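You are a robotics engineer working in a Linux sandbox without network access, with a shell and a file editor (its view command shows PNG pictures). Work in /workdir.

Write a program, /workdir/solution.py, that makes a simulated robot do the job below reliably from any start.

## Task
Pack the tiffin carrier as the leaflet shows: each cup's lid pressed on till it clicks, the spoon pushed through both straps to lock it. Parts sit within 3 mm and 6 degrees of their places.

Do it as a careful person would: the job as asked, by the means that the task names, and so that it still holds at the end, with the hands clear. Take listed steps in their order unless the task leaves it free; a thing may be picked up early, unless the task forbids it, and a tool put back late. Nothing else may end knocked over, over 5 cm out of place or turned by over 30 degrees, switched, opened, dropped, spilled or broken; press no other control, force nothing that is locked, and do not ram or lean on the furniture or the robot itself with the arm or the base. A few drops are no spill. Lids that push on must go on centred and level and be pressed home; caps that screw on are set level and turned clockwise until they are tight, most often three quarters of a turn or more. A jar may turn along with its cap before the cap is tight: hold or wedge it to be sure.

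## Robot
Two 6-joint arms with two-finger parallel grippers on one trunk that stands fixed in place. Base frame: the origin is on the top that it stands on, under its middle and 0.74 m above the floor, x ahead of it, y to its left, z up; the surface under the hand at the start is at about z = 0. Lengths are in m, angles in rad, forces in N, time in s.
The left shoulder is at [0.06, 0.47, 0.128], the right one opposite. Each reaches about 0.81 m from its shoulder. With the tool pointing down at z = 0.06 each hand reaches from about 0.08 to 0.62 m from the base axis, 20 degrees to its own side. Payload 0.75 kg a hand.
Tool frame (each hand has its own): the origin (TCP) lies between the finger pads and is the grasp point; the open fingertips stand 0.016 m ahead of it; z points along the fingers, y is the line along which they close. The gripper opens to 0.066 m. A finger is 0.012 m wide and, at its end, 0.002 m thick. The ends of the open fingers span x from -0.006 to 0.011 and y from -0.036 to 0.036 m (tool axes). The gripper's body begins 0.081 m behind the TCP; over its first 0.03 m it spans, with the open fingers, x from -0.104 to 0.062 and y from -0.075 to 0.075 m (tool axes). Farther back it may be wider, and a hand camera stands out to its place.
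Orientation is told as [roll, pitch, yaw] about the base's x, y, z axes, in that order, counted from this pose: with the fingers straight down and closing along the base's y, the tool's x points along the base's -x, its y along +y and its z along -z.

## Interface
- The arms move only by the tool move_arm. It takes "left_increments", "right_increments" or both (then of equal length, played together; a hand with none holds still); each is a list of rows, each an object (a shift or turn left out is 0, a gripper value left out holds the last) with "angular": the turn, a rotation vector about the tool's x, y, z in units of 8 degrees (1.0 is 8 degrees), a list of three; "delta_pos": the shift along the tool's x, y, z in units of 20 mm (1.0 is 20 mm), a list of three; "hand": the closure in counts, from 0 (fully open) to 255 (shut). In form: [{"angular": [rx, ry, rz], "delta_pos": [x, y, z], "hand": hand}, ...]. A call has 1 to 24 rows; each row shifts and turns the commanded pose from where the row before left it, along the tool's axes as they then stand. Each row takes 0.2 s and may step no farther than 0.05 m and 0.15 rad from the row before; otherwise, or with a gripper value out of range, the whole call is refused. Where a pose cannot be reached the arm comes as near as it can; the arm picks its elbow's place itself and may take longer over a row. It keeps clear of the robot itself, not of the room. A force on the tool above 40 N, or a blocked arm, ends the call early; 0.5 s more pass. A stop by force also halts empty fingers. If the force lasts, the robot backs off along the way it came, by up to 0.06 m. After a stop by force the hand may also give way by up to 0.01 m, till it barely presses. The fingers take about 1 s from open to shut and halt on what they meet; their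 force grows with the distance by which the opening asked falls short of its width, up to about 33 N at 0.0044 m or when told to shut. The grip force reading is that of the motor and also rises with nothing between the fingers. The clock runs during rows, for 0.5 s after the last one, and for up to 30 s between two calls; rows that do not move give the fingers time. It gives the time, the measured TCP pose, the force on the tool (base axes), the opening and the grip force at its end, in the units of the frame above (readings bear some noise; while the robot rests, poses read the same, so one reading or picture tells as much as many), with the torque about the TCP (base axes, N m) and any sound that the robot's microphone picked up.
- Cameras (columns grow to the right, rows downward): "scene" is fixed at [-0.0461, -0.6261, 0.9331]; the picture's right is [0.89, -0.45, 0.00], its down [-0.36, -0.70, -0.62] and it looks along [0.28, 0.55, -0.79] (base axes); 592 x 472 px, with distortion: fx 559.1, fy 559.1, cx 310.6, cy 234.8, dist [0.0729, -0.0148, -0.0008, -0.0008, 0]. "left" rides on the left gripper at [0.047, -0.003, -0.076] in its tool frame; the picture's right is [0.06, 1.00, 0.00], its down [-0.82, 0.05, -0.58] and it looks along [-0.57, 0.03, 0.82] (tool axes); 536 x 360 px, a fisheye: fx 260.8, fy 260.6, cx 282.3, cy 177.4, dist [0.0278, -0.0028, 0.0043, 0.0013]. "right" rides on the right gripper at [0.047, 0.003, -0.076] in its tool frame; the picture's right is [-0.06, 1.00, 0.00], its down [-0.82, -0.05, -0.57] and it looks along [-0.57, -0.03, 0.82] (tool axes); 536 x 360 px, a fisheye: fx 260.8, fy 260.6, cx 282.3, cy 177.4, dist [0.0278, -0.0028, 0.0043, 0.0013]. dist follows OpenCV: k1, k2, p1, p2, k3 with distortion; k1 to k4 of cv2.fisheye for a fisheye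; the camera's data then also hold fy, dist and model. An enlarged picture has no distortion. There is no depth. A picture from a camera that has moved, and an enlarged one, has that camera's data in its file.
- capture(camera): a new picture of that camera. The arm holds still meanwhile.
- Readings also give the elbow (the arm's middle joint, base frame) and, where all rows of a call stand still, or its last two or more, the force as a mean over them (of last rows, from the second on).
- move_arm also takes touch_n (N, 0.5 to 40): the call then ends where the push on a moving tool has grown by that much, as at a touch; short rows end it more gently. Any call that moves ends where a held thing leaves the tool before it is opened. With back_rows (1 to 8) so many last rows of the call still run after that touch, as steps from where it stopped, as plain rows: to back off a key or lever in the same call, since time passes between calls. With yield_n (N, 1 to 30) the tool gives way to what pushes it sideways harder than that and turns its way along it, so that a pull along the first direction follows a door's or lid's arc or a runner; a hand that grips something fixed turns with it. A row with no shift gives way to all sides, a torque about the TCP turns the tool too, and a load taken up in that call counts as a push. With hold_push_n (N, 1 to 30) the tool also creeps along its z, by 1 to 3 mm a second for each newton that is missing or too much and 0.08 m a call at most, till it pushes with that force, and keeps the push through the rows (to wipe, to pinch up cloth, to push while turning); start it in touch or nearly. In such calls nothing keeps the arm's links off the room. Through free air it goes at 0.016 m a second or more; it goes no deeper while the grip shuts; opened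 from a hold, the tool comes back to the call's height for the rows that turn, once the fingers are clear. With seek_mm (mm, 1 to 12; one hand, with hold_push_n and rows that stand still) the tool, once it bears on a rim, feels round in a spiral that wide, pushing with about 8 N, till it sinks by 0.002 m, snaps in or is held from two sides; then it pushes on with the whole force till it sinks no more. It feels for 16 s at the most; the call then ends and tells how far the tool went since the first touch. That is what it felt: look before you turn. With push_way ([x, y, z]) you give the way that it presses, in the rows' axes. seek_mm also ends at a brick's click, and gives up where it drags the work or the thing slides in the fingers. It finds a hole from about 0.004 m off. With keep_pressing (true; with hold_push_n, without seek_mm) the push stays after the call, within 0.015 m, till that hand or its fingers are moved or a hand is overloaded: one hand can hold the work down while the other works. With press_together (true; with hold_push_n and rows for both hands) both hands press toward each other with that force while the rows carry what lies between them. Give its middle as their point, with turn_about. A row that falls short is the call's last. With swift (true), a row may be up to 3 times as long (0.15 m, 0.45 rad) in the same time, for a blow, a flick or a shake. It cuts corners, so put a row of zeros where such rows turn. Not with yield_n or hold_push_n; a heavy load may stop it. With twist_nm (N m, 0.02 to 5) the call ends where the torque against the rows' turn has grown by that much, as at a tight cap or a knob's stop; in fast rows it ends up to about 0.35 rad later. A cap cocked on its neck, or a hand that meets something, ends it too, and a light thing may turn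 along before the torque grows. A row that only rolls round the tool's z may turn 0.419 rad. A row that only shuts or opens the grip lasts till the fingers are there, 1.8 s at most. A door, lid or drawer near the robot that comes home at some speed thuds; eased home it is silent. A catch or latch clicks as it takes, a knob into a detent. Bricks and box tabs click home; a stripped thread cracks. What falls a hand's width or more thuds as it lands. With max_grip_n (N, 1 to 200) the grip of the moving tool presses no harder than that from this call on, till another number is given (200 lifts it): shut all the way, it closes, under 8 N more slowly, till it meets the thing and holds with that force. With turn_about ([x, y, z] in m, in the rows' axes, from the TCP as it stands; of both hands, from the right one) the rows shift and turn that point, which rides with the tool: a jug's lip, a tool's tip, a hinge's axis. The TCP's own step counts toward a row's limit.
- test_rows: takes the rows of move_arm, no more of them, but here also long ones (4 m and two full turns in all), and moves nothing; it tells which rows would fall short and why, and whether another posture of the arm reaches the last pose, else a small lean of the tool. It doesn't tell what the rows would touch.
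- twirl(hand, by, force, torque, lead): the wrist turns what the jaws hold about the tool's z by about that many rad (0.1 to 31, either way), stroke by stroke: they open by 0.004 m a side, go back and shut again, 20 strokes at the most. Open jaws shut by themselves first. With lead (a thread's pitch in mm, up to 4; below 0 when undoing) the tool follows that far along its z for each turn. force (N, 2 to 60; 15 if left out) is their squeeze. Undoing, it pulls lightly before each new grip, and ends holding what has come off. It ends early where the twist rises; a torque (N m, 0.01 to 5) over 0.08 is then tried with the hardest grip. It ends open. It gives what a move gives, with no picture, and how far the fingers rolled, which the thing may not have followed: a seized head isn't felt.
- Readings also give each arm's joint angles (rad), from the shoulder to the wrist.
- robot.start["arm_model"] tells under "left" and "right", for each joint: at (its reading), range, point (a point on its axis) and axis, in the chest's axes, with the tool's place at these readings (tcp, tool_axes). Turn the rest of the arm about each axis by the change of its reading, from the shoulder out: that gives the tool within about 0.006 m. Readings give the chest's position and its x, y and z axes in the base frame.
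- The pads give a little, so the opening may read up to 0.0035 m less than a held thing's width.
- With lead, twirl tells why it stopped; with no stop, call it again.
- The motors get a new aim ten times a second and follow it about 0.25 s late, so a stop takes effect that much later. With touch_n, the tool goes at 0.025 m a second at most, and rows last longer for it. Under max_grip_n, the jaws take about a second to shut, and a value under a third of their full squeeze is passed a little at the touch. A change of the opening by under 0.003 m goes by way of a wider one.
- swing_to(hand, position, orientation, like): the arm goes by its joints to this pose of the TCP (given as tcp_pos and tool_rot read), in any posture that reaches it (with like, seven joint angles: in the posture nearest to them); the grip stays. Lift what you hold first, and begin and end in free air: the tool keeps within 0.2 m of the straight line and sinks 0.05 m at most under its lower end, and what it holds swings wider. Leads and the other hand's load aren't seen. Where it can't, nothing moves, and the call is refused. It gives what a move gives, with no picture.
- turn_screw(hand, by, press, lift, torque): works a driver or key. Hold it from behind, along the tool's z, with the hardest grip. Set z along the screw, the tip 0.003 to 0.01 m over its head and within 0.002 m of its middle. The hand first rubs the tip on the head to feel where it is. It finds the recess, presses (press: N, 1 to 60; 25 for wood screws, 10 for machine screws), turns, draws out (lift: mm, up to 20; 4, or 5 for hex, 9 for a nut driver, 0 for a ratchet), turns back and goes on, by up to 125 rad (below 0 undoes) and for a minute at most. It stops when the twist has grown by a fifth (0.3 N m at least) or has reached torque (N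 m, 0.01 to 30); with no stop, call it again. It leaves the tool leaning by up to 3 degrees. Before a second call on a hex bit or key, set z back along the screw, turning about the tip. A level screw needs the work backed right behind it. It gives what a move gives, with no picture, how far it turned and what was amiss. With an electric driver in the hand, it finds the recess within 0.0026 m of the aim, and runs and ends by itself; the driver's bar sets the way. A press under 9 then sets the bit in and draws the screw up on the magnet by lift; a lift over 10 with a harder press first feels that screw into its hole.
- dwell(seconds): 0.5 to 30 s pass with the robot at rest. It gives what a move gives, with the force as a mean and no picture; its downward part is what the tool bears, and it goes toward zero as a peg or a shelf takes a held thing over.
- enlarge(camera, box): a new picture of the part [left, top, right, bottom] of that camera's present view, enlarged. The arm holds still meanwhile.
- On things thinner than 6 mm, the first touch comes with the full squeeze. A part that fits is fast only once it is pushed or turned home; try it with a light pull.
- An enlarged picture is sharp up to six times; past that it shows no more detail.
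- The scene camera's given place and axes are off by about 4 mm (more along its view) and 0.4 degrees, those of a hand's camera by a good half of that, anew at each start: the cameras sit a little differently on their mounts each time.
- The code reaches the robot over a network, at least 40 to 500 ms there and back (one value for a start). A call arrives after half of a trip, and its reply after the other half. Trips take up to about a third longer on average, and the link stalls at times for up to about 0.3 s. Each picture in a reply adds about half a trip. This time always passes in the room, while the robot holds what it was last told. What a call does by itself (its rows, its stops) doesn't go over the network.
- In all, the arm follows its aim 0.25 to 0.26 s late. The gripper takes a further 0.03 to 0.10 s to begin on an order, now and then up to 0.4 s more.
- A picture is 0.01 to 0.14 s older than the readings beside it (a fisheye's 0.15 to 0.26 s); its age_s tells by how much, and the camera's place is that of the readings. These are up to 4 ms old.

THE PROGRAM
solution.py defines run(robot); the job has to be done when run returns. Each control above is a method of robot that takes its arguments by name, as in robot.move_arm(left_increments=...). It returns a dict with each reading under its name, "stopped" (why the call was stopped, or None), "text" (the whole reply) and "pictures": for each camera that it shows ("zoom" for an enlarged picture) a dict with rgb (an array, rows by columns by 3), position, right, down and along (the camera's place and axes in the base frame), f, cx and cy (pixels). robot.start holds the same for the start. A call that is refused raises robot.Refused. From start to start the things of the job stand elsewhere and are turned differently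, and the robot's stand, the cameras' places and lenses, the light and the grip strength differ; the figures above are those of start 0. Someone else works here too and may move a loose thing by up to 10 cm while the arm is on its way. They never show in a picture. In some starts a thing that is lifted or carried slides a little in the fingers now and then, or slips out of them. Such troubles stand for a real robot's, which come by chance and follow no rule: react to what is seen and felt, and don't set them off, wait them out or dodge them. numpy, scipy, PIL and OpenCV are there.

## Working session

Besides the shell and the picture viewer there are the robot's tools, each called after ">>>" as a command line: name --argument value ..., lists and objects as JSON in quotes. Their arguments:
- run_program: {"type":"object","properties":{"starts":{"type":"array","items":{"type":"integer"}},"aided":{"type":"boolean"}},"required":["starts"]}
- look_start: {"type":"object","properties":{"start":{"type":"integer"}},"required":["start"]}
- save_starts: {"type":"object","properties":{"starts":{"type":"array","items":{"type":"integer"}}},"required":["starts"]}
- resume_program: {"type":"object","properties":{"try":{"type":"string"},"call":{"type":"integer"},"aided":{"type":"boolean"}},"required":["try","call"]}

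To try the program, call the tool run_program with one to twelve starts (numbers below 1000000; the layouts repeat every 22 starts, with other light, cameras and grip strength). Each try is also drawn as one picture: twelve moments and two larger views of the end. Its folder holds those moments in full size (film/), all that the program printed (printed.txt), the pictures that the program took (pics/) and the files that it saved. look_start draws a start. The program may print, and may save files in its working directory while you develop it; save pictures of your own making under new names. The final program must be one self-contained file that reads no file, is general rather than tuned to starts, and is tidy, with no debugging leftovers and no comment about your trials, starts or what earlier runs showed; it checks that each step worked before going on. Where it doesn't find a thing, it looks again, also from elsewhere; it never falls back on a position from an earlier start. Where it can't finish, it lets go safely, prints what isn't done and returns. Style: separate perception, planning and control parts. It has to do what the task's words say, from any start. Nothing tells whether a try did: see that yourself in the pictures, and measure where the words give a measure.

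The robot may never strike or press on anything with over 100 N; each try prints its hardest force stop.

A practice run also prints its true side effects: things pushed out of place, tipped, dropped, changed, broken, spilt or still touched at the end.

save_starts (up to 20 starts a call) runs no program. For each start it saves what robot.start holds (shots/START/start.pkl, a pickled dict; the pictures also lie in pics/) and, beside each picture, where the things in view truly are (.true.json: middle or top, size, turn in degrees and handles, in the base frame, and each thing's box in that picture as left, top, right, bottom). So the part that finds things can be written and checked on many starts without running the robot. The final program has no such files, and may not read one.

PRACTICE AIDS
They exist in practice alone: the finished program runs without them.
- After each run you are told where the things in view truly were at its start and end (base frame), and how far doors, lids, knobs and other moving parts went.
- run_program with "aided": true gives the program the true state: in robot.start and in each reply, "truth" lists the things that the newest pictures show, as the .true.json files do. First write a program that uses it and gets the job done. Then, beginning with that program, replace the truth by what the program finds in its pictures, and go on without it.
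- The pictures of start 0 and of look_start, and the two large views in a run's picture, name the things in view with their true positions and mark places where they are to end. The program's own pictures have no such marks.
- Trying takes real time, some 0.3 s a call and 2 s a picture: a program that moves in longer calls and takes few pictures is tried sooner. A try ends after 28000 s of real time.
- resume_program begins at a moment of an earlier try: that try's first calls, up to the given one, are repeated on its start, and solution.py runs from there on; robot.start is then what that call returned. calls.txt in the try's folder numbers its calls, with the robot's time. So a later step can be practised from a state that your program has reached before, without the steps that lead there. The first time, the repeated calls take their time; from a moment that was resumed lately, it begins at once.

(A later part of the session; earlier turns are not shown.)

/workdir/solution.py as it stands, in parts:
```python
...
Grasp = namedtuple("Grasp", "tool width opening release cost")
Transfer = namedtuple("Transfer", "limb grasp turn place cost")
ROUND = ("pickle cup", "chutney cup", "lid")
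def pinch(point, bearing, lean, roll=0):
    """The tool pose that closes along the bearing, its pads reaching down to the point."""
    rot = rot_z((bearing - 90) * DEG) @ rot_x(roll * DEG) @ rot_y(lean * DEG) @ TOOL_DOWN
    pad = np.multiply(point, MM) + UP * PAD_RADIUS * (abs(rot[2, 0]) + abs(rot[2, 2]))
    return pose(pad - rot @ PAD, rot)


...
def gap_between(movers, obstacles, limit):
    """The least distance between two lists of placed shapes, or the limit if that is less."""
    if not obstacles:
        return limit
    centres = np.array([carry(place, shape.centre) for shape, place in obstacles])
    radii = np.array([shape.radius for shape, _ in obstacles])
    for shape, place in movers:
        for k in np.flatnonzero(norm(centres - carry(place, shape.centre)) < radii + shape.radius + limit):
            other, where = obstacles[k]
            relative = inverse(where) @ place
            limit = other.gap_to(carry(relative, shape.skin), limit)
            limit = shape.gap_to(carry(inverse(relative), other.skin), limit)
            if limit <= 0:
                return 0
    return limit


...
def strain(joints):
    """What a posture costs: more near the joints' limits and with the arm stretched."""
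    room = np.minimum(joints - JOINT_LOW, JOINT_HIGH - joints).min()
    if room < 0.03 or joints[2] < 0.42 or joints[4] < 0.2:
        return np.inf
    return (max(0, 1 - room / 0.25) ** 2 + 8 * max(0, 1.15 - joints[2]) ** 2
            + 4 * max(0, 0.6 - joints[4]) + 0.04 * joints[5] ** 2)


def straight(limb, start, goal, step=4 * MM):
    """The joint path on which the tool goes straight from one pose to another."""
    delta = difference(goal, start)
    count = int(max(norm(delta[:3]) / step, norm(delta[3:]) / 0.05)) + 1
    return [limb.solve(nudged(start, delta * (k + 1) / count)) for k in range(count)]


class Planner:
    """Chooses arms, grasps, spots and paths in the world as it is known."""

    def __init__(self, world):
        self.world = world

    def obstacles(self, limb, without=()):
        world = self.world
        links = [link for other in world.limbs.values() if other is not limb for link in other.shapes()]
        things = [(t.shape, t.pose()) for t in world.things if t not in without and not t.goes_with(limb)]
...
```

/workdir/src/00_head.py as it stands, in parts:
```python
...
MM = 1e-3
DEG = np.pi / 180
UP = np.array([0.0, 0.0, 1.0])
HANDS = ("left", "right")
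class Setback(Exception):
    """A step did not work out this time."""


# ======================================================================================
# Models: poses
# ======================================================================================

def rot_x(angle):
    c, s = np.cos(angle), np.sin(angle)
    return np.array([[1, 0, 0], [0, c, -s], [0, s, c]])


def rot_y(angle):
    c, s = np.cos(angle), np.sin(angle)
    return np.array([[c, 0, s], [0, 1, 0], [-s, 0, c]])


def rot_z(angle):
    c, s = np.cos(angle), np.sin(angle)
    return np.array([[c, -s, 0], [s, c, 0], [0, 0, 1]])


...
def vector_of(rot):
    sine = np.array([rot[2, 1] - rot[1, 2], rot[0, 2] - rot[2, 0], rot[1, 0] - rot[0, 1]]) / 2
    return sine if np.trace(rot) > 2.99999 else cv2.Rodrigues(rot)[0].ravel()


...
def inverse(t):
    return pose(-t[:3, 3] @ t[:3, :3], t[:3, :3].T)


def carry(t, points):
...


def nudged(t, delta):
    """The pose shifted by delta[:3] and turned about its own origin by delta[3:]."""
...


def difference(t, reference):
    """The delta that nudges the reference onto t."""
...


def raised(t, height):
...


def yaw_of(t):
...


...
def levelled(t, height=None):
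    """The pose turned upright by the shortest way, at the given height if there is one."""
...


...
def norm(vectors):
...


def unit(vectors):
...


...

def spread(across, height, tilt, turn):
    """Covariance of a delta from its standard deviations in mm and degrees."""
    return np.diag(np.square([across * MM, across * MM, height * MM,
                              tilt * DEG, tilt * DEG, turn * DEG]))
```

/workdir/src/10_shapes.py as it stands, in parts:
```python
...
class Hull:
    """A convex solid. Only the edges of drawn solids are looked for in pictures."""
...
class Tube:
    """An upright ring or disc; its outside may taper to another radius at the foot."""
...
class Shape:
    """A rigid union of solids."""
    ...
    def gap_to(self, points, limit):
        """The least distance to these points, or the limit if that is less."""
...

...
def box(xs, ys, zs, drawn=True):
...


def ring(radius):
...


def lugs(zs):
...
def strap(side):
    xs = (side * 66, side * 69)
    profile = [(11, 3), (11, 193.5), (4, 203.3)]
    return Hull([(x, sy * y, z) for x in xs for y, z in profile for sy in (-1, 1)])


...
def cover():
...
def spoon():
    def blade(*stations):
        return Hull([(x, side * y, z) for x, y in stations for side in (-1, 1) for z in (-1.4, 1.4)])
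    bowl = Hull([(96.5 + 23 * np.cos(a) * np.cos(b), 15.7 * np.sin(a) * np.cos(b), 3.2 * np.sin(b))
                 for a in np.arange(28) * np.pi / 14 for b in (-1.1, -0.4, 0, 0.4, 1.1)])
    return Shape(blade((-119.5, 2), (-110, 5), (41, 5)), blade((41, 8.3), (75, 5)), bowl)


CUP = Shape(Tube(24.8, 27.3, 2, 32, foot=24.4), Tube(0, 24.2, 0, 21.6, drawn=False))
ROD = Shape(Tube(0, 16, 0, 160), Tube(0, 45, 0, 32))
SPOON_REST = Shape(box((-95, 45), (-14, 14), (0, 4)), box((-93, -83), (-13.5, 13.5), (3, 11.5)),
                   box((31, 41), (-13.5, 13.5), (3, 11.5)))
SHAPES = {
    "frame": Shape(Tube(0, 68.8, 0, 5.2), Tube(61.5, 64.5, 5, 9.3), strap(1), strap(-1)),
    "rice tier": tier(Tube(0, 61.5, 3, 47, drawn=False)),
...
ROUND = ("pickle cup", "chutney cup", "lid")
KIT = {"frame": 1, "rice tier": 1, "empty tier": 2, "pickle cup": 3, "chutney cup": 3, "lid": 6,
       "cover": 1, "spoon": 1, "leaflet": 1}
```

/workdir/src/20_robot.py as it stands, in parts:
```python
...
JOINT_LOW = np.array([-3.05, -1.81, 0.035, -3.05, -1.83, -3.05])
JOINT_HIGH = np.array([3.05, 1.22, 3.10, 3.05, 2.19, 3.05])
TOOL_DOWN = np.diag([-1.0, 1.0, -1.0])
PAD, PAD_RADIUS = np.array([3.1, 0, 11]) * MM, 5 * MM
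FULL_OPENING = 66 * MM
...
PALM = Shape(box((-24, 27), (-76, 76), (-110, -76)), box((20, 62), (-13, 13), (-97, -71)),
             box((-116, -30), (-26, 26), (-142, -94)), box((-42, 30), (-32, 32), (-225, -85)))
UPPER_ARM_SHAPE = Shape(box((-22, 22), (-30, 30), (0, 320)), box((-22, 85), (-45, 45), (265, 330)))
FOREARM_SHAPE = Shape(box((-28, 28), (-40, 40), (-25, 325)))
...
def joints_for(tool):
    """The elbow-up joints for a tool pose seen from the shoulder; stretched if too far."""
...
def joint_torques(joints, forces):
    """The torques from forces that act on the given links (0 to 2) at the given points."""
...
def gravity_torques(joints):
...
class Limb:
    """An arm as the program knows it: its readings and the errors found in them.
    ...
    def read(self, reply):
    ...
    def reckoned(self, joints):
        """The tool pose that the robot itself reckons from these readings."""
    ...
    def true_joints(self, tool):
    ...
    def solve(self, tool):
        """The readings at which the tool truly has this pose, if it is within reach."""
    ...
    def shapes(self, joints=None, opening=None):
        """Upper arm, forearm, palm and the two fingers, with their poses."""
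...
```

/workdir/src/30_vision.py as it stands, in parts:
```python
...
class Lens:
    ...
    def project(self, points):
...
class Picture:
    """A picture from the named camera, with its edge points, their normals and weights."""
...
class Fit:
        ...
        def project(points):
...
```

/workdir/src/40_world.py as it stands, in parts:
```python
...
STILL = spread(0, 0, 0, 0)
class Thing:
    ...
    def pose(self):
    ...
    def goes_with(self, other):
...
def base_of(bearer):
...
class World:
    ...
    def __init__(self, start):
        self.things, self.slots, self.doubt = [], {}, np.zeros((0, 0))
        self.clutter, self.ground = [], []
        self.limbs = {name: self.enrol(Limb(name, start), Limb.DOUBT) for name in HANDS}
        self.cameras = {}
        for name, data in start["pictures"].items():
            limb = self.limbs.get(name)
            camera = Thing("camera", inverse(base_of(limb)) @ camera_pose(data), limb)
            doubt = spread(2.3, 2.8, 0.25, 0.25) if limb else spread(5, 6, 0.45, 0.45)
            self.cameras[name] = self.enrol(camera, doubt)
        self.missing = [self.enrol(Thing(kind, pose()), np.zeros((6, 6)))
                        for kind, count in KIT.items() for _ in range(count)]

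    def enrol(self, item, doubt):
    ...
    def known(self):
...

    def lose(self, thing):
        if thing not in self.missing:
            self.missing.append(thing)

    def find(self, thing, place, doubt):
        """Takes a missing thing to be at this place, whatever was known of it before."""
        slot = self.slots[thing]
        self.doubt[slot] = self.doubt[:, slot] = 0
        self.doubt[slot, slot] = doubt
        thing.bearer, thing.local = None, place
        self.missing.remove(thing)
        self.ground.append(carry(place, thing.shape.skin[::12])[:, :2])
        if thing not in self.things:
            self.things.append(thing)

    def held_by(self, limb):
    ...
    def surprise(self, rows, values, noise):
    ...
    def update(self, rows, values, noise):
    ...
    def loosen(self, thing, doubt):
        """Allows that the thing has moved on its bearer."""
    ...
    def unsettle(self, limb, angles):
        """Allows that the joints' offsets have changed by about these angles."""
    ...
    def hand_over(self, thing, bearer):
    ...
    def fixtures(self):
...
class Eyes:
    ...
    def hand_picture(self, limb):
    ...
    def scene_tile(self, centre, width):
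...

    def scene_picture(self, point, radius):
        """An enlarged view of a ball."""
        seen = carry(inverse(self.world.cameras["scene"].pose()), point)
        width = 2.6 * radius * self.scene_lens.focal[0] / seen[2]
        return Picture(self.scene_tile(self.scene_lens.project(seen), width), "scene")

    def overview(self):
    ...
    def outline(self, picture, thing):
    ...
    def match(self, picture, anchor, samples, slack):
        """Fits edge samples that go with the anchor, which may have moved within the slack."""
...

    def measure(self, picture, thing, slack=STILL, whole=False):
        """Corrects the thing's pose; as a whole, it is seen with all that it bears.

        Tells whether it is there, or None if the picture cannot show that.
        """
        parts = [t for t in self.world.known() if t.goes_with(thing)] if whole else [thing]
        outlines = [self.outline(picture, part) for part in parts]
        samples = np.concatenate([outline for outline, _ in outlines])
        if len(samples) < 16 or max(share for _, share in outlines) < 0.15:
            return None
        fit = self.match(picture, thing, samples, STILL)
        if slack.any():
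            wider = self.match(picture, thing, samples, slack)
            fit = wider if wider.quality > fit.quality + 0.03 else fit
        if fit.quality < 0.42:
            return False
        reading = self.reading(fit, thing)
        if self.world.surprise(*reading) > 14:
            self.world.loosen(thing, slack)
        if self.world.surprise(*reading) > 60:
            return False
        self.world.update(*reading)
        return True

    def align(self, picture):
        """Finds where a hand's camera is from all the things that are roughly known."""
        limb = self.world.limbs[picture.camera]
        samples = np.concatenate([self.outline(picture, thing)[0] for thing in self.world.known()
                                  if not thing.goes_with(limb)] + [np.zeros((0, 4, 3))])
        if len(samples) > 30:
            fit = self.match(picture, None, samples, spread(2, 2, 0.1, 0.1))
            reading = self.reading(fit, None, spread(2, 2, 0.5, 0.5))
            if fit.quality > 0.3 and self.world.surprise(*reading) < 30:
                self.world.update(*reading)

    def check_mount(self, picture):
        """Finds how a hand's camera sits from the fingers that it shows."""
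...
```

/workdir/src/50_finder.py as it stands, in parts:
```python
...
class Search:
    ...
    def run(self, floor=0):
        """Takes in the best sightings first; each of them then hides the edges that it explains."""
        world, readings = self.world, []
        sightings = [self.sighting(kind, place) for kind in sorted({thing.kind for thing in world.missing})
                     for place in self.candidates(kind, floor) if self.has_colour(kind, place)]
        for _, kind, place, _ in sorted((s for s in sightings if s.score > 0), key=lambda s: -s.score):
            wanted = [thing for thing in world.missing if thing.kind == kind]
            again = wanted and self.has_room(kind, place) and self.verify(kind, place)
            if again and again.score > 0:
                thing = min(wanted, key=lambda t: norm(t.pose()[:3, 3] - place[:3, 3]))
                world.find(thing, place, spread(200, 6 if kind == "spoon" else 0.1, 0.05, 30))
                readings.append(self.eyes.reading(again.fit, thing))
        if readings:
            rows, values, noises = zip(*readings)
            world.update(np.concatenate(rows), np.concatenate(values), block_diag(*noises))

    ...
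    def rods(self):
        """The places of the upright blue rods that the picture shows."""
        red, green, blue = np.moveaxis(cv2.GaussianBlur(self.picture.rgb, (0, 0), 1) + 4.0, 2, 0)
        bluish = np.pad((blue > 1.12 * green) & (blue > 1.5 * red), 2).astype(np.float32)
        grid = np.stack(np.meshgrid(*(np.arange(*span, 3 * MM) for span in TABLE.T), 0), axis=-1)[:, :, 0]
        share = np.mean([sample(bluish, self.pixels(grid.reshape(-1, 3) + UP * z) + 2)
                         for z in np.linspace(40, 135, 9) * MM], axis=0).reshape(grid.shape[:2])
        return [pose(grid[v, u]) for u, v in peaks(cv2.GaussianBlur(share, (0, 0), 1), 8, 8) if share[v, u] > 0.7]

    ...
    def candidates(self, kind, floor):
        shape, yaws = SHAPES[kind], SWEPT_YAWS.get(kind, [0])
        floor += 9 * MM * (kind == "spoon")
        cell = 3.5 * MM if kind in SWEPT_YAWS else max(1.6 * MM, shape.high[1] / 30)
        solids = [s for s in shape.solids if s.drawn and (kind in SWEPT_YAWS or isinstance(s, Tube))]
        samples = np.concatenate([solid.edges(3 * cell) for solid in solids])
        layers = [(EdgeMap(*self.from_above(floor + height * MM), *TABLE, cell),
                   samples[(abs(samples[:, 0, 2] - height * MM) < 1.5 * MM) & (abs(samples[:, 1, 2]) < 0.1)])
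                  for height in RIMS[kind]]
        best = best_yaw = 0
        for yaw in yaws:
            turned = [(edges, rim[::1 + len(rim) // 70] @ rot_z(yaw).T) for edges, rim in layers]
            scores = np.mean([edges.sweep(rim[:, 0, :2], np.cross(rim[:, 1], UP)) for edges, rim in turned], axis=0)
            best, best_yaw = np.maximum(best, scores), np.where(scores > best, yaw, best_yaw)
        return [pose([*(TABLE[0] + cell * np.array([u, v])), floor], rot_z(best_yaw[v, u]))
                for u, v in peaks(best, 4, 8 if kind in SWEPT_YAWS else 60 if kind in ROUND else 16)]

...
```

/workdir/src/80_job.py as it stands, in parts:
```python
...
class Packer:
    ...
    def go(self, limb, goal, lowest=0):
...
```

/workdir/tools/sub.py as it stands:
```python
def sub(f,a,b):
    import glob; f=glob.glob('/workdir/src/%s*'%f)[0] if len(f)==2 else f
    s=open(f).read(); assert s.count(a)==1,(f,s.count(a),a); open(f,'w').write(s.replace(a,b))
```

```bash
cd /workdir && cat > /tmp/e.py <<'E'
exec(open('/workdir/tools/sub.py').read())
# ---- head
sub('00','''def spread(across''','''def deviation(place, goal, points, direction=UP):
    """How far these points are from where the goal would have them: across a direction and along it."""
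    shifts = carry(place, points) - carry(goal, points)
    along = shifts @ direction
    return np.array([norm(shifts - np.outer(along, direction)).max(), abs(along).max()])


def spread(across''')
sub('00','''    """A step did not work out this time."""
''','''    """A step did not work out this time."""


class Unfinished(Exception):
    """The job cannot go on."""
''')
# ---- shapes
sub('10','''for z in (-1.4, 1.4)])
    bowl = Hull([(96.5 + 23 * np.cos(a) * np.cos(b), 15.7 * np.sin(a) * np.cos(b), 3.2 * np.sin(b))
                 for a in np.arange(28) * np.pi / 14 for b in (-1.1, -0.4, 0, 0.4, 1.1)])
    return Shape(blade((-119.5, 2), (-110, 5), (41, 5)), blade((41, 8.3), (75, 5)), bowl)
''','''for z in (-0.6, 0.6)])
    sections = (1, 0.6), (0.99, -0.4), (0.7, -3.4), (0.25, -5.6)
    bowl = Hull([(96.3 + 23.4 * size * np.cos(a), 16 * size * np.sin(a), z)
                 for a in np.arange(28) * np.pi / 14 for size, z in sections])
    return Shape(blade((-119, 1.8), (-110, 5), (41, 5)), blade((41, 8.6), (75, 5.2)), bowl)
''')
sub('10','''    return Hull([(x, sy * y, z) for x in xs for y, z in profile for sy in (-1, 1)])
''','''    slot = box(xs, (-6.8, 6.8), (181, 187.3))
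    return Hull([(x, sy * y, z) for x in xs for y, z in profile for sy in (-1, 1)]), slot
''')
sub('10','strap(1), strap(-1)','*strap(1), *strap(-1)')
sub('10','ROD = Shape(Tube(0, 16, 0, 160), Tube(0, 45, 0, 32))','ROD = Shape(Tube(0, 12, 0, 205), box((-8, 8), (-8, 8), (0, 200)), Tube(0, 42, 0, 46))')
sub('10','''(3, 11.5)),
                   box((31, 41), (-13.5, 13.5), (3, 11.5)))''','''(3, 15)),
                   box((31, 41), (-13.5, 13.5), (3, 15)))''')
sub('10','''"cover": 1, "spoon": 1, "leaflet": 1}
''','''"cover": 1, "spoon": 1, "leaflet": 1}
WEIGHTS = {"rice tier": 2.0, "empty tier": 1.0, "pickle cup": 0.3, "chutney cup": 0.3, "lid": 0.1,
           "cover": 0.7, "spoon": 0.3}
''')
sub('20','UPPER_ARM_SHAPE = Shape(box((-22, 22), (-30, 30), (0, 320))','UPPER_ARM_SHAPE = Shape(box((-15, 15), (-23, 23), (100, 320))')
sub('50','floor += 9 * MM * (kind == "spoon")','floor += 12 * MM * (kind == "spoon")')
sub('50','np.linspace(40, 135, 9)','np.linspace(55, 180, 9)')
sub('50','''                world.find(thing, place, spread(200, 6 if kind == "spoon" else 0.1, 0.05, 30))
''','''                world.find(thing, place, spread(200, 6 if kind == "spoon" else 0.1, 0.05, 1 if kind in ROUND else 30))
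''')
# ---- eyes
s=open('/workdir/src/40_world.py').read()
a=s.index('    def measure('); b=s.index('    def align(')
s=s[:a]+'''    def measure(self, picture, thing, *slacks):
        """Corrects the pose of a thing, which is seen with all that it bears.

        It may have moved within the slacks; the wider ones are tried while the fit is poor.
        Tells whether it is there, or None if the picture cannot show that.
        """
        outlines = [self.outline(picture, part) for part in self.world.things if part.goes_with(thing)]
        samples = np.concatenate([outline for outline, _ in outlines])
        if len(samples) < 16 or max(share for _, share in outlines) < 0.15:
            return None
        fit, allowed = self.match(picture, thing, samples, STILL), slacks[0] if slacks else STILL
        for rank, slack in enumerate(slacks):
            wider = self.match(picture, thing, samples, slack)
            if wider.quality > (max(fit.quality + 0.08, 0.5) if rank else fit.quality + 0.03):
                fit, allowed = wider, slack
            if fit.quality > 0.6:
                break
        if fit.quality < 0.42:
            return False
        reading, before = self.reading(fit, thing), thing.pose()
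        if self.world.surprise(*reading) > 14:
            self.world.loosen(thing, allowed)
        if self.world.surprise(*reading) > 60:
            return False
        self.world.update(*reading)
        if len(slacks) > 1 and deviation(thing.pose(), before, thing.shape.skin).max() > 10 * MM:
            self.world.loosen(thing, slacks[0])
            return self.measure(picture, thing)
        return True

    def calibrate(self, limb):
        """Takes a picture with a hand's camera and corrects that limb and the things around it."""
        picture = self.hand_picture(limb)
        self.check_mount(picture)
        self.align(picture)
        return picture

'''+s[b:]
open('/workdir/src/40_world.py','w').write(s)
E
python3 /tmp/e.py && python3 - <<'E'
s=open('/workdir/src/50_finder.py').read()
print([l for l in s.split('\n') if len(l)>112])
E
```

```text
['                world.find(thing, place, spread(200, 6 if kind == "spoon" else 0.1, 0.05, 1 if kind in ROUND else 30))', '        return [pose(grid[v, u]) for u, v in peaks(cv2.GaussianBlur(share, (0, 0), 1), 8, 8) if share[v, u] > 0.7]', '        spots, ahead = (eye[:2] + ray[:, :2] * (height - eye[2]) / np.minimum(ray[:, 2:], -1e-3) for ray in rays)', '            scores = np.mean([edges.sweep(rim[:, 0, :2], np.cross(rim[:, 1], UP)) for edges, rim in turned], axis=0)']
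```

```bash
cd /workdir && cat > src/60_planning.py <<'E'
# ======================================================================================
# Planning: grasps and seats
# ======================================================================================

FRAME_FLOOR, TIER_PITCH, TIER_FLOOR, LID_SEAT, STRAP_TOP, CUP_RADIUS = 5, 56, 6, 27, 203.3, 32.9
CUP_BEARINGS = 90 * DEG, 210 * DEG, 330 * DEG
HOVER = 70 * MM


class Grasp:
    """The tool's pose in a part's axes, the part's width there, and the openings to take it and let it go."""

    def __init__(self, tool, width, opening, release, cost=0):
        self.tool, self.width, self.opening, self.release, self.cost = tool, width, opening, release, cost


def pinch(point, bearing, lean, roll):
    """The tool pose that closes along the bearing, its pads reaching down to the point."""
    rot = rot_z((bearing - 90) * DEG) @ rot_x(roll * DEG) @ rot_y(lean * DEG) @ TOOL_DOWN
    pad = np.multiply(point, MM) + UP * PAD_RADIUS * (abs(rot[2, 0]) + abs(rot[2, 2]))
    return pose(pad - rot @ PAD, rot)


def both_ways(*angles):
    return [0] + [side * angle for angle in angles for side in (-1, 1)]


def grasps_for(thing):
    """Leaning costs something, and so does a poor view of the part from the hand's camera."""
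    def family(point, bearings, leans, sizes, cost=0, roll=0):
        return [Grasp(pinch(point, bearing, lean, roll), *np.multiply(sizes, MM), cost + abs(lean) / 15)
                for bearing in bearings for lean in leans]

    steep = np.array(both_ways(15, 28, 38, 45, 50, 54))
    back, forth = steep[steep <= 0], steep[steep > 0]
    if thing.kind == "lid":
        options = family((0, 0, 9.8), [0], steep, (12.4, 30, 20))
    elif thing.kind in ROUND:
        options = (family((26, 0, 23.5), [0, 180], [0, -12, -24], (2.8, 16, 8))
                   + family((26, 0, 23.5), [0, 180], [12, 24], (2.8, 16, 8), 1)
                   + family((0, 0, 17), [0], back, (53.5, 66, 66), 0.3)
                   + family((0, 0, 17), [0], forth, (53.5, 66, 66), 2))
    elif thing.kind == "cover":
        options = family((0, 0, 37.5), [0], steep[:9], (8.1, 30, 24))
    elif thing.kind == "spoon":
        neck, sizes = (62, 0, -3.5), (13, 40, 36)
        options = [grasp for roll in both_ways(8, 16)
                   for bearing, leans, cost in ((-90, back, 0), (-90, forth, 8), (90, steep, 8))
                   for grasp in family(neck, [bearing], leans, sizes, cost + abs(roll) / 4, roll)]
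    else:
        floor = 49 if thing.kind == "rice tier" else 44
        options = [grasp for angle in both_ways(15, 30) for grasp in
                   family(rot_z(angle * DEG) @ [0, 62.7, floor], [90 + angle, angle - 90],
                          both_ways(12, 24), (3.3, 18, 10), abs(angle) / 15)]
    return sorted(options, key=lambda grasp: grasp.cost)


def symmetries(thing):
    count = 24 if thing.kind in ROUND else 1 if thing.kind == "spoon" else 2
    return [pose(rot=rot_z(2 * np.pi * k / count)) for k in range(count)]


class Seat:
    """Where a part goes, on a base or on the table (None).

    Its way holds the part's poses from its place back to free air; the robot looks at each
    of these stations. The part is pressed on with the forces in turn, and it has to end
    within the play (mm, across and along the way).
    """

    def __init__(self, base, place, stations, axis=UP, forces=(2,), play=(4, 4), clicks=False):
        self.base, self.forces, self.play, self.clicks = base, forces, np.multiply(play, MM), clicks
        self.way = [place @ pose(np.multiply(axis, offset * MM)) for offset in (0, *stations)]

    def pose(self, station=0):
        return base_of(self.base) @ self.way[station]

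    def poses(self):
        return [self.pose(station) for station in range(len(self.way))]

    def direction(self):
        return unit(self.pose(1)[:3, 3] - self.pose()[:3, 3])

    def nearest_turn(self, thing):
        """The turn that leaves the thing looking the same and best lines its axes up with the seat."""
        angle = yaw_of(inverse(thing.pose()) @ self.pose())
        step = 2 * np.pi / len(symmetries(thing))
        return pose(rot=rot_z(angle if thing.kind in ROUND else step * round(angle / step)))

    def miss(self, thing, station=0):
        return deviation(thing.pose() @ self.nearest_turn(thing), self.pose(station), thing.shape.skin,
                         self.direction())

    def station_of(self, thing):
        """The station at which the thing is, or None if it is off the way."""
        misses = np.array([self.miss(thing, station) for station in range(len(self.way))])
        station = int(misses[:, 1].argmin())
        return station if (misses[station] < [8 * MM, 35 * MM]).all() else None

    def holds(self, thing):
        return thing.bearer is self.base and (self.miss(thing) < self.play).all()


def tier_seat(frame, level):
    """Tiers and the cover go down between the straps, which run between their lugs."""
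    height = FRAME_FLOOR + level * TIER_PITCH
    top = STRAP_TOP + 8 - height
    stations = [top - depth for depth in (135, 75, 56, 44, 21, 12, 0) if top - depth > 14]
    return Seat(frame, pose(UP * height * MM), [7, *stations], forces=(3,))


def cup_place(bearing):
    return pose(rot_z(bearing) @ [CUP_RADIUS, 0, TIER_FLOOR] * MM)


def cup_seat(tier, bearing):
    return Seat(tier, cup_place(bearing), (6, 20, 37, 68))


def lid_seat(cup):
    return Seat(cup, pose(UP * LID_SEAT * MM), (8, 20, 40), forces=(2, 4, 7, 11, 15), clicks=True)


def lidded_cup_seat(tier, bearing):
    """A cup with its lid on is moved by the lid."""
    return Seat(tier, raised(cup_place(bearing), LID_SEAT * MM), (4, 37, 68), play=(2, 4))


def spoon_seat(frame, side):
    """The blade passes the middle of the first slot and dips a little toward the cover."""
    place = pose(rot=rot_z(side)) @ pose([67.5 * MM, 0, 184.7 * MM], rot_y(-0.6 * DEG)) @ pose([-39.2 * MM, 0, 0])
    return Seat(frame, place, (8, 20, 30, 45, 90, 135, 153, 164, 185), axis=(1, 0, 0), forces=(), play=(6, 2))


def table_seat(thing, x, y, yaw):
    lying = pose(UP * 3.4 * MM, rot_y(-1.35 * DEG)) if thing.kind == "spoon" else pose()
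    return Seat(None, pose([x, y, 0], rot_z(yaw)) @ lying, (8, 45))


# ======================================================================================
# Planning: clearance, transfers and paths
# ======================================================================================

Transfer = namedtuple("Transfer", "cost limb grasp turn seat")
TOO_COSTLY, RELAY_COST, FREE_AIR = 30, 3, 20 * MM


def gap_between(movers, obstacles, limit):
    """The least distance between two lists of placed shapes, or the limit if that is less."""
    centres = np.array([carry(place, shape.centre) for shape, place in obstacles])
    radii = np.array([shape.radius for shape, _ in obstacles])
    for shape, place in movers:
        for k in np.flatnonzero(norm(centres - carry(place, shape.centre)) < radii + shape.radius + limit):
            other, where = obstacles[k]
            relative = inverse(where) @ place
            limit = other.gap_to(carry(relative, shape.skin), limit)
            limit = shape.gap_to(carry(inverse(relative), other.skin), limit)
            if limit <= 0:
                return 0
    return limit


def height_of(movers):
    return min((shape.skin @ place[2, :3]).min() + place[2, 3] for shape, place in movers)


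def strain(joints):
    """What a posture costs: more near the joints' limits and with the arm stretched."""
    room = np.minimum(joints - JOINT_LOW, JOINT_HIGH - joints).min()
    if room < 0.03 or joints[2] < 0.42 or joints[4] < 0.2:
        return np.inf
    return (2 * max(0, 1 - room / 0.25) ** 2 + 8 * max(0, 1.15 - joints[2]) ** 2
            + 4 * max(0, 0.6 - joints[4]) + 0.04 * joints[5] ** 2)


def straight(limb, start, goal, step=4 * MM):
    """The joint path on which the tool goes straight from one pose to another."""
    delta = difference(goal, start)
    count = int(max(norm(delta[:3]) / step, norm(delta[3:]) / 0.05)) + 1
    return [limb.solve(nudged(start, delta * (k + 1) / count)) for k in range(count)]


class Planner:
    """Chooses arms, grasps, spots and paths in the world as it is known."""

    def __init__(self, world):
        self.world = world

    def obstacles(self, mover):
        things = [(thing.shape, thing.pose()) for thing in self.world.things if not thing.goes_with(mover)]
        return self.world.fixtures() + things

    def overhang(self, points):
        """How far points lie beyond the part of the table on which the job's things were seen."""
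        planes = self.world.ground.equations
        return max(0, (points[:, :2] @ planes[:, :2].T + planes[:, 2]).max())

    def crowding(self, limb, tools, opening, obstacles):
        """What it costs that the arm passes near things at these poses."""
        gap = 15 * MM
        for tool in tools:
            upper, fore, palm, *fingers = limb.shapes(limb.solve(tool), opening)
            gap = min(height_of([fore, palm]), gap_between([fore, palm], obstacles, 2 * gap)) / 2
            gap = gap_between([upper, *fingers], obstacles, gap)
            if gap < 1.2 * MM:
                return np.inf
        return 9 * MM / gap - 0.6 + 12 * self.overhang(carry(tools[0], PALM.skin[::12]))

    def stances(self, thing, places, taking):
        """A function of limb and grasp: the cost and the thing's turn that suit these places best."""
        obstacles, turns = self.obstacles(thing), symmetries(thing)

        @lru_cache(maxsize=None)
        def stance(limb, grasp):
            ways = [[place @ turn @ grasp.tool for place in places] for turn in turns]
            strains = [max(strain(limb.true_joints(tool) - limb.errors[:6]) for tool in (way[0], way[-1]))
                       for way in ways]
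            best = TOO_COSTLY, None
            for k in np.argsort(strains):
                if strains[k] < best[0] - 0.2:
                    opening = grasp.opening if taking else grasp.release
                    cost = strains[k] + self.crowding(limb, ways[k], opening, obstacles)
                    best = (cost, turns[k]) if cost < best[0] else best
            return best
        return stance

    def cheapest(self, grasps, taking, putting, seat, bound):
        best = Transfer(bound, None, None, None, seat)
        for grasp, limb in itertools.product(grasps, self.world.limbs.values()):
            if grasp.cost < best.cost and grasp.cost + taking(limb, grasp)[0] < best.cost:
                cost = grasp.cost + taking(limb, grasp)[0] + putting(limb, grasp)[0]
                if cost < best.cost:
                    best = Transfer(cost, limb, grasp, taking(limb, grasp)[1], seat)
        return best

    def transfer(self, thing, seat):
        """The best way to bring a thing to a seat, or else to a spot from which that is easier."""
        grasps = grasps_for(thing)
        taking = self.stances(thing, [raised(thing.pose(), height) for height in (0, 25 * MM, HOVER)], True)
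        putting = self.stances(thing, seat.poses(), False)
        best = self.cheapest(grasps, taking, putting, seat, TOO_COSTLY)
        for spot in self.spots(thing) if best.cost > RELAY_COST + 3 else []:
            resting = self.stances(thing, spot.poses(), True)
            first = self.cheapest(grasps, taking, resting, spot, best.cost - RELAY_COST)
            second = self.cheapest(grasps, resting, putting, seat, best.cost - RELAY_COST - first.cost)
            if first.limb and second.limb:
                best = first._replace(cost=first.cost + second.cost + RELAY_COST)
        if best.limb is None:
            raise Setback(f"no arm can bring the {thing.kind} to its place")
        return best

    def effort(self, thing, seat):
        """What it costs to put a thing on a seat, if it can be taken in any way."""
        putting = self.stances(thing, seat.poses(), False)
        return self.cheapest(grasps_for(thing), lambda *_: (0, None), putting, seat, TOO_COSTLY).cost

    def turn_for(self, thing, grasp, seat):
        """The turn at which a thing best goes to a seat as it sits in the hand, or None."""
        actual = Grasp(inverse(thing.local), grasp.width, grasp.opening, grasp.release)
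        return self.stances(thing, seat.poses(), False)(thing.bearer, actual)[1]

    def spots(self, thing):
        """Seats on free parts of the table; roomy ones near to both arms come first."""
        obstacles, options = self.obstacles(thing), []
        yaws = np.arange(0, 2 * np.pi / len(symmetries(thing)) - DEG, 30 * DEG)
        for x, y, yaw in itertools.product(np.arange(0.1, 0.56, 0.04), np.arange(-0.32, 0.6, 0.04), yaws):
            seat = table_seat(thing, x, y, yaw)
            if self.overhang(carry(seat.pose(), thing.shape.skin[::6])) == 0:
                gap = gap_between([(thing.shape, seat.pose())], obstacles, 3 * FREE_AIR)
                if gap > FREE_AIR:
                    reach = max(norm(limb.shoulder[:2, 3] - [x, y]) for limb in self.world.limbs.values())
                    options.append((reach - 2 * gap, seat))
        return [seat for _, seat in sorted(options, key=lambda option: option[0])[:8 * len(yaws)]]

    def gauge(self, limb, opening=None):
        """A function of the joints: the gap between the limb with its load and all else."""
        others = [link for other in self.world.limbs.values() if other is not limb for link in other.shapes()]
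        obstacles = self.obstacles(limb) + others
        carried = [(t.shape, inverse(limb.pose()) @ t.pose()) for t in self.world.things if t.goes_with(limb)]

        def gap(joints, floor=0):
            links = limb.shapes(joints, opening)
            load = [(shape, links[2][1] @ local) for shape, local in carried]
            least = min(height_of(links[1:] + load) - floor, gap_between(links[2:3] + load, links[:1], 2 * FREE_AIR))
            return min(gap_between(links[1:] + load, obstacles, least), 3 * gap_between(links[:1], obstacles, 0.01))
        return gap

    def rise(self, limb):
        """How far the tool has to go straight up to be in free air, or as free as it can get."""
        gap, gaps = self.gauge(limb), []
        for height in np.arange(13) * FREE_AIR:
            joints = limb.solve(raised(limb.pose(), height))
            if gaps and (gaps[-1] > 1.1 * FREE_AIR or np.isinf(strain(joints))):
                break
            gaps.append(gap(joints))
        return np.argmax(gaps) * FREE_AIR

    def route(self, limb, goal, lowest):
        """Joint paths up and across to where a straight way leads on to the goal; a load stays upright."""
        held, gap = self.world.held_by(limb), self.gauge(limb)

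        def upright(joints):
            return limb.solve(levelled(limb.pose(joints) @ held.local) @ inverse(held.local)) if held else joints

        def via(tool, height, radius):
            tool = raised(tool, max(0, max(lowest, height) - tool[2, 3]))
            outward = (tool[:3, 3] - limb.shoulder[:3, 3]) * [1, 1, 0]
            for reach in np.linspace(min(radius, norm(outward)), 0.36, 16):
                joints = limb.solve(pose(unit(outward) * reach - outward) @ tool)
                if np.isfinite(strain(joints)):
                    break
            return joints

        def across(first, last):
            length = norm(limb.pose(last)[:3, 3] - limb.pose(first)[:3, 3])
            count = int(abs(last - first).max() / 0.05 + length / 0.025)
            return [upright(first + (last - first) * (k + 1) / (count + 1)) for k in range(count)] + [last]

        needs = [min(FREE_AIR, 0.7 * gap(end)) for end in (limb.joints, limb.solve(goal))]
        best = -0.6 * FREE_AIR, None
        for radius, height in itertools.product((1, 0.4, 0.28), (0.1, 0.15, 0.2, 0.25, 0.28, 0.31, 0.34)):
            first, last = via(limb.pose(), height, radius), via(goal, height, radius)
            legs = [straight(limb, limb.pose(), limb.pose(first), 0.015), across(first, last),
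                    straight(limb, limb.pose(last), goal, 0.015)]
            path = np.concatenate(legs)
            if (path < JOINT_LOW).any() or (path > JOINT_HIGH).any() or abs(np.diff(path, axis=0)).max() > 0.6:
                continue
            spare = 0
            for leg, need, floor in ((legs[1], FREE_AIR, 55 * MM), (legs[0], needs[0], 0), (legs[2], needs[1], 0)):
                for joints in leg:
                    if spare > best[0] and need > 0:
                        spare = min(spare, (gap(joints, floor) / need - 1) * FREE_AIR)
            best = (spare, legs[:2]) if spare > best[0] else best
            if spare == 0:
                break
        if best[1] is None:
            raise Setback("there is no free way for the arm")
        return best[1]


E
cat > src/70_control.py <<'E'
# ======================================================================================
# Control
# ======================================================================================

FAST, STEADY, SLOW = 0.17, 0.06, 0.03


class Arm:
    """Drives a limb. A joint rests off its command by its droop and trails it by its friction."""

    FRICTION = np.array([[3, 9, 8, 2.5, 4.5, 2.5], [0, 1.8, 0, 0, 0, 0]]) * 1e-3
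    DROOP = np.array([[0, 3.5, 0, 0, 1.5, 0], [0, 3, 1.7, 8, 4, 0]]) * 1e-3
    COMPLIANCE = np.array([7, 4.2, 2, 25, 12, 60]) * 1e-3

    def __init__(self, robot, world, limb):
        self.robot, self.world, self.limb = robot, world, limb
        self.aim, self.aim_known = limb.reckoned(limb.joints), False
        self.trims = {way: np.zeros(6) for way in (-1, 1)}
        self.reply, self.clicked = robot.start, False

    def call(self, control, **arguments):
        try:
            self.reply = control(**arguments)
        except self.robot.Refused as refusal:
            raise Setback(f"a move was refused: {refusal}") from refusal
        self.clicked |= any(sound in str(self.reply.get("heard")) for sound in ("snap", "click"))
        for limb in self.world.limbs.values():
            before = limb.joints
            limb.read(self.reply)
            self.world.unsettle(limb, 0.002 * np.sqrt(abs(limb.joints - before)))
        if self.reply["stopped"]:
            self.aim = self.limb.reckoned(self.limb.joints)
            raise Setback(f"the arm stopped: {self.reply['stopped']}")

    def play(self, rows, opening):
        if opening is not None:
            rows[0]["hand"] = int(round(255 * (1 - opening / FULL_OPENING)))
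        for chunk in np.array_split(rows, -(-len(rows) // 24)):
            self.call(self.robot.move_arm, **{self.limb.name + "_increments": list(chunk)})

    def command(self, joints, ways, push=0 * UP):
        """The joint command that holds these readings, each joint moving one way or resting."""
        held = self.world.held_by(self.limb)
        forces = [(2, PAD, -push)] + ([(2, held.local[:3, 3], -UP * WEIGHTS[held.kind])] if held else [])
        load = gravity_torques(joints)
        trim = (self.trims[1] * (1 + ways) + self.trims[-1] * (1 - ways)) / 2
        return (joints + trim + ways * (self.FRICTION[0] + self.FRICTION[1] * abs(load))
                - self.DROOP[0] - self.DROOP[1] * load - self.COMPLIANCE * joint_torques(joints, forces))

    def send(self, commands, opening=None):
        """Plays joint commands as rows; the robot keeps its last aim between calls."""
        rows = []
        for goal in map(self.limb.reckoned, commands):
            start, delta = self.aim, difference(goal, self.aim)
            count = int(max(norm(delta[:3]) / 0.048, norm(delta[3:]) / 0.145)) + 1
            for k in range(count):
                aim = nudged(start, delta * (k + 1) / count)
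                step = inverse(self.aim) @ aim
                rows.append({"delta_pos": (step[:3, 3] / 0.02).tolist(),
                             "angular": (vector_of(step[:3, :3]) / (8 * DEG)).tolist()})
                self.aim = aim
        self.play(rows, opening)

    def regain_aim(self):
        """Sets the robot's aim anew; this needs free air."""
        name, reply = self.limb.name, self.reply
        self.limb.read(reply)
        self.aim, self.aim_known = self.limb.reckoned(self.limb.joints), True
        self.call(self.robot.swing_to, hand=name, position=reply[name + "_tcp_pos"],
                  orientation=reply[name + "_tool_rot"], like=reply[name + "_joint angles"])

    def paced(self, path, speed):
        """One joint vector for each row of a path, starting and ending softly."""
        tools = [self.limb.reckoned(joints) for joints in path]
        deltas = np.array([difference(b, a) for a, b in zip(tools, tools[1:])])
        effort = np.cumsum(np.r_[0, np.maximum(norm(deltas[:, :3]), 0.3 * norm(deltas[:, 3:])) + 1e-9])
        count = int(effort[-1] / (0.2 * speed) + min(2, effort[-1] / 0.01)) + 1
        rates = np.minimum(2.5, np.minimum(np.arange(count), np.arange(count)[::-1]) + 1)
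        marks = np.cumsum(rates) / rates.sum() * effort[-1]
        return list(np.array([np.interp(marks, effort, column) for column in np.transpose(path)]).T)

    def follow(self, legs, speed, free=True, opening=None):
        """Follows joint paths, leading each joint by its friction; in free air it learns the lead."""
        commands, last = [], self.limb.joints
        for path in legs:
            rows = self.paced([last] + path, speed)
            moves = np.ptp([last] + rows, axis=0) > 0.0012
            for joints in rows:
                ways, last = np.sign(joints - last) * moves, joints
                commands.append(self.command(joints, ways))
        self.send(commands + commands[-1:] + [self.command(last, 0)], opening)
        if free:
            for way, trim in self.trims.items():
                trim += 0.3 * (ways == way) * np.clip(last - self.limb.joints, -0.008, 0.008)
                trim.clip(-0.015, 0.015, out=trim)

    def travel(self, legs):
        if not self.aim_known:
            self.regain_aim()
        self.follow(legs, FAST)
        self.aim_known = abs(self.limb.joints - legs[-1][-1]).max() < 0.05

    def slide(self, goal, speed=STEADY, free=True, opening=None):
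        path = straight(self.limb, self.limb.pose(), goal)
        if abs(np.diff([self.limb.joints] + path, axis=0)).max() > 0.6:
            raise Setback("the arm cannot go straight there")
        self.follow([path], speed, free, opening)

    def settle(self, goal, points, tolerance, direction=UP, free=True):
        """Tries until these points of the tool are within the tolerance (mm, across and along)."""
        for _ in range(5):
            if (deviation(self.limb.pose(), goal, points, direction) < np.multiply(tolerance, MM)).all():
                break
            self.slide(goal, SLOW, free)

    def press(self, goal, push):
        """Aims at the goal while the fingertips push with this force."""
        joints = self.limb.solve(goal)
        ways = np.clip((self.limb.solve(pose(unit(push) * MM) @ goal) - joints) / 0.001, -1, 1)
        start = joints_for(inverse(self.limb.shoulder) @ self.aim)
        self.send(np.linspace(start, self.command(joints, ways, push), 4)[1:])

    def relax(self):
        self.send([self.command(self.limb.joints, 0)])

    def grip(self, opening):
        self.play([{}], opening)


E
cat > /tmp/e.py <<'E'
exec(open('/workdir/tools/sub.py').read())
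sub('40','''        self.clutter, self.ground = [], []
        self.limbs = {name: self.enrol(Limb(name, start), Limb.DOUBT) for name in HANDS}
''','''        self.limbs = {name: self.enrol(Limb(name, start), Limb.DOUBT) for name in HANDS}
        self.clutter, self.ground = [], ConvexHull([*ring(0.05), self.limbs["left"].shoulder[:2, 3]])
''')
sub('40','''        self.ground.append(carry(place, thing.shape.skin[::12])[:, :2])
        if thing not in self.things:
            self.things.append(thing)
''','''        self.ground = ConvexHull(np.r_[self.ground.points, carry(place, thing.shape.skin[::12])[:, :2]])
        if thing not in self.things:
            self.things.append(thing)
            if thing.kind == "spoon":
                self.note(SPOON_REST, levelled(place, 0))

    def note(self, shape, place):
        """Keeps an obstacle in mind that is no part of the job."""
        self.clutter = [(other, where) for other, where in self.clutter
                        if other is not shape or norm(where[:3, 3] - place[:3, 3]) > 25 * MM] + [(shape, place)]
''')
sub('40','''    def lose(self, thing):
        if thing not in self.missing:
            self.missing.append(thing)
''','''    def lose(self, thing):
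        """Takes it that the thing is no longer where it was; if it was carried, it has fallen."""
        self.hand_over(thing, None)
        thing.local = levelled(thing.local, 0)
        self.missing.append(thing)
''')
sub('40','''    def scene_picture(self, point, radius):
        """An enlarged view of a ball."""
        seen = carry(inverse(self.world.cameras["scene"].pose()), point)
        width = 2.6 * radius * self.scene_lens.focal[0] / seen[2]
        return Picture(self.scene_tile(self.scene_lens.project(seen), width), "scene")
''','''    def scene_picture(self, *things, margin=0.03):
        """An enlarged view of these things."""
        lens, view = self.scene_lens, inverse(self.world.cameras["scene"].pose())
        points = np.concatenate([carry(view @ thing.pose(), thing.shape.skin) for thing in things])
        pixels = lens.project(points)
        extent = np.ptp(pixels, axis=0) + 2 * margin * lens.focal / points[:, 2].mean()
        centre = (pixels.min(axis=0) + pixels.max(axis=0)) / 2
        return Picture(self.scene_tile(centre, (extent / lens.size).max() * lens.size[0]), "scene")
''')
E
python3 /tmp/e.py
```

```text
(no output)
```

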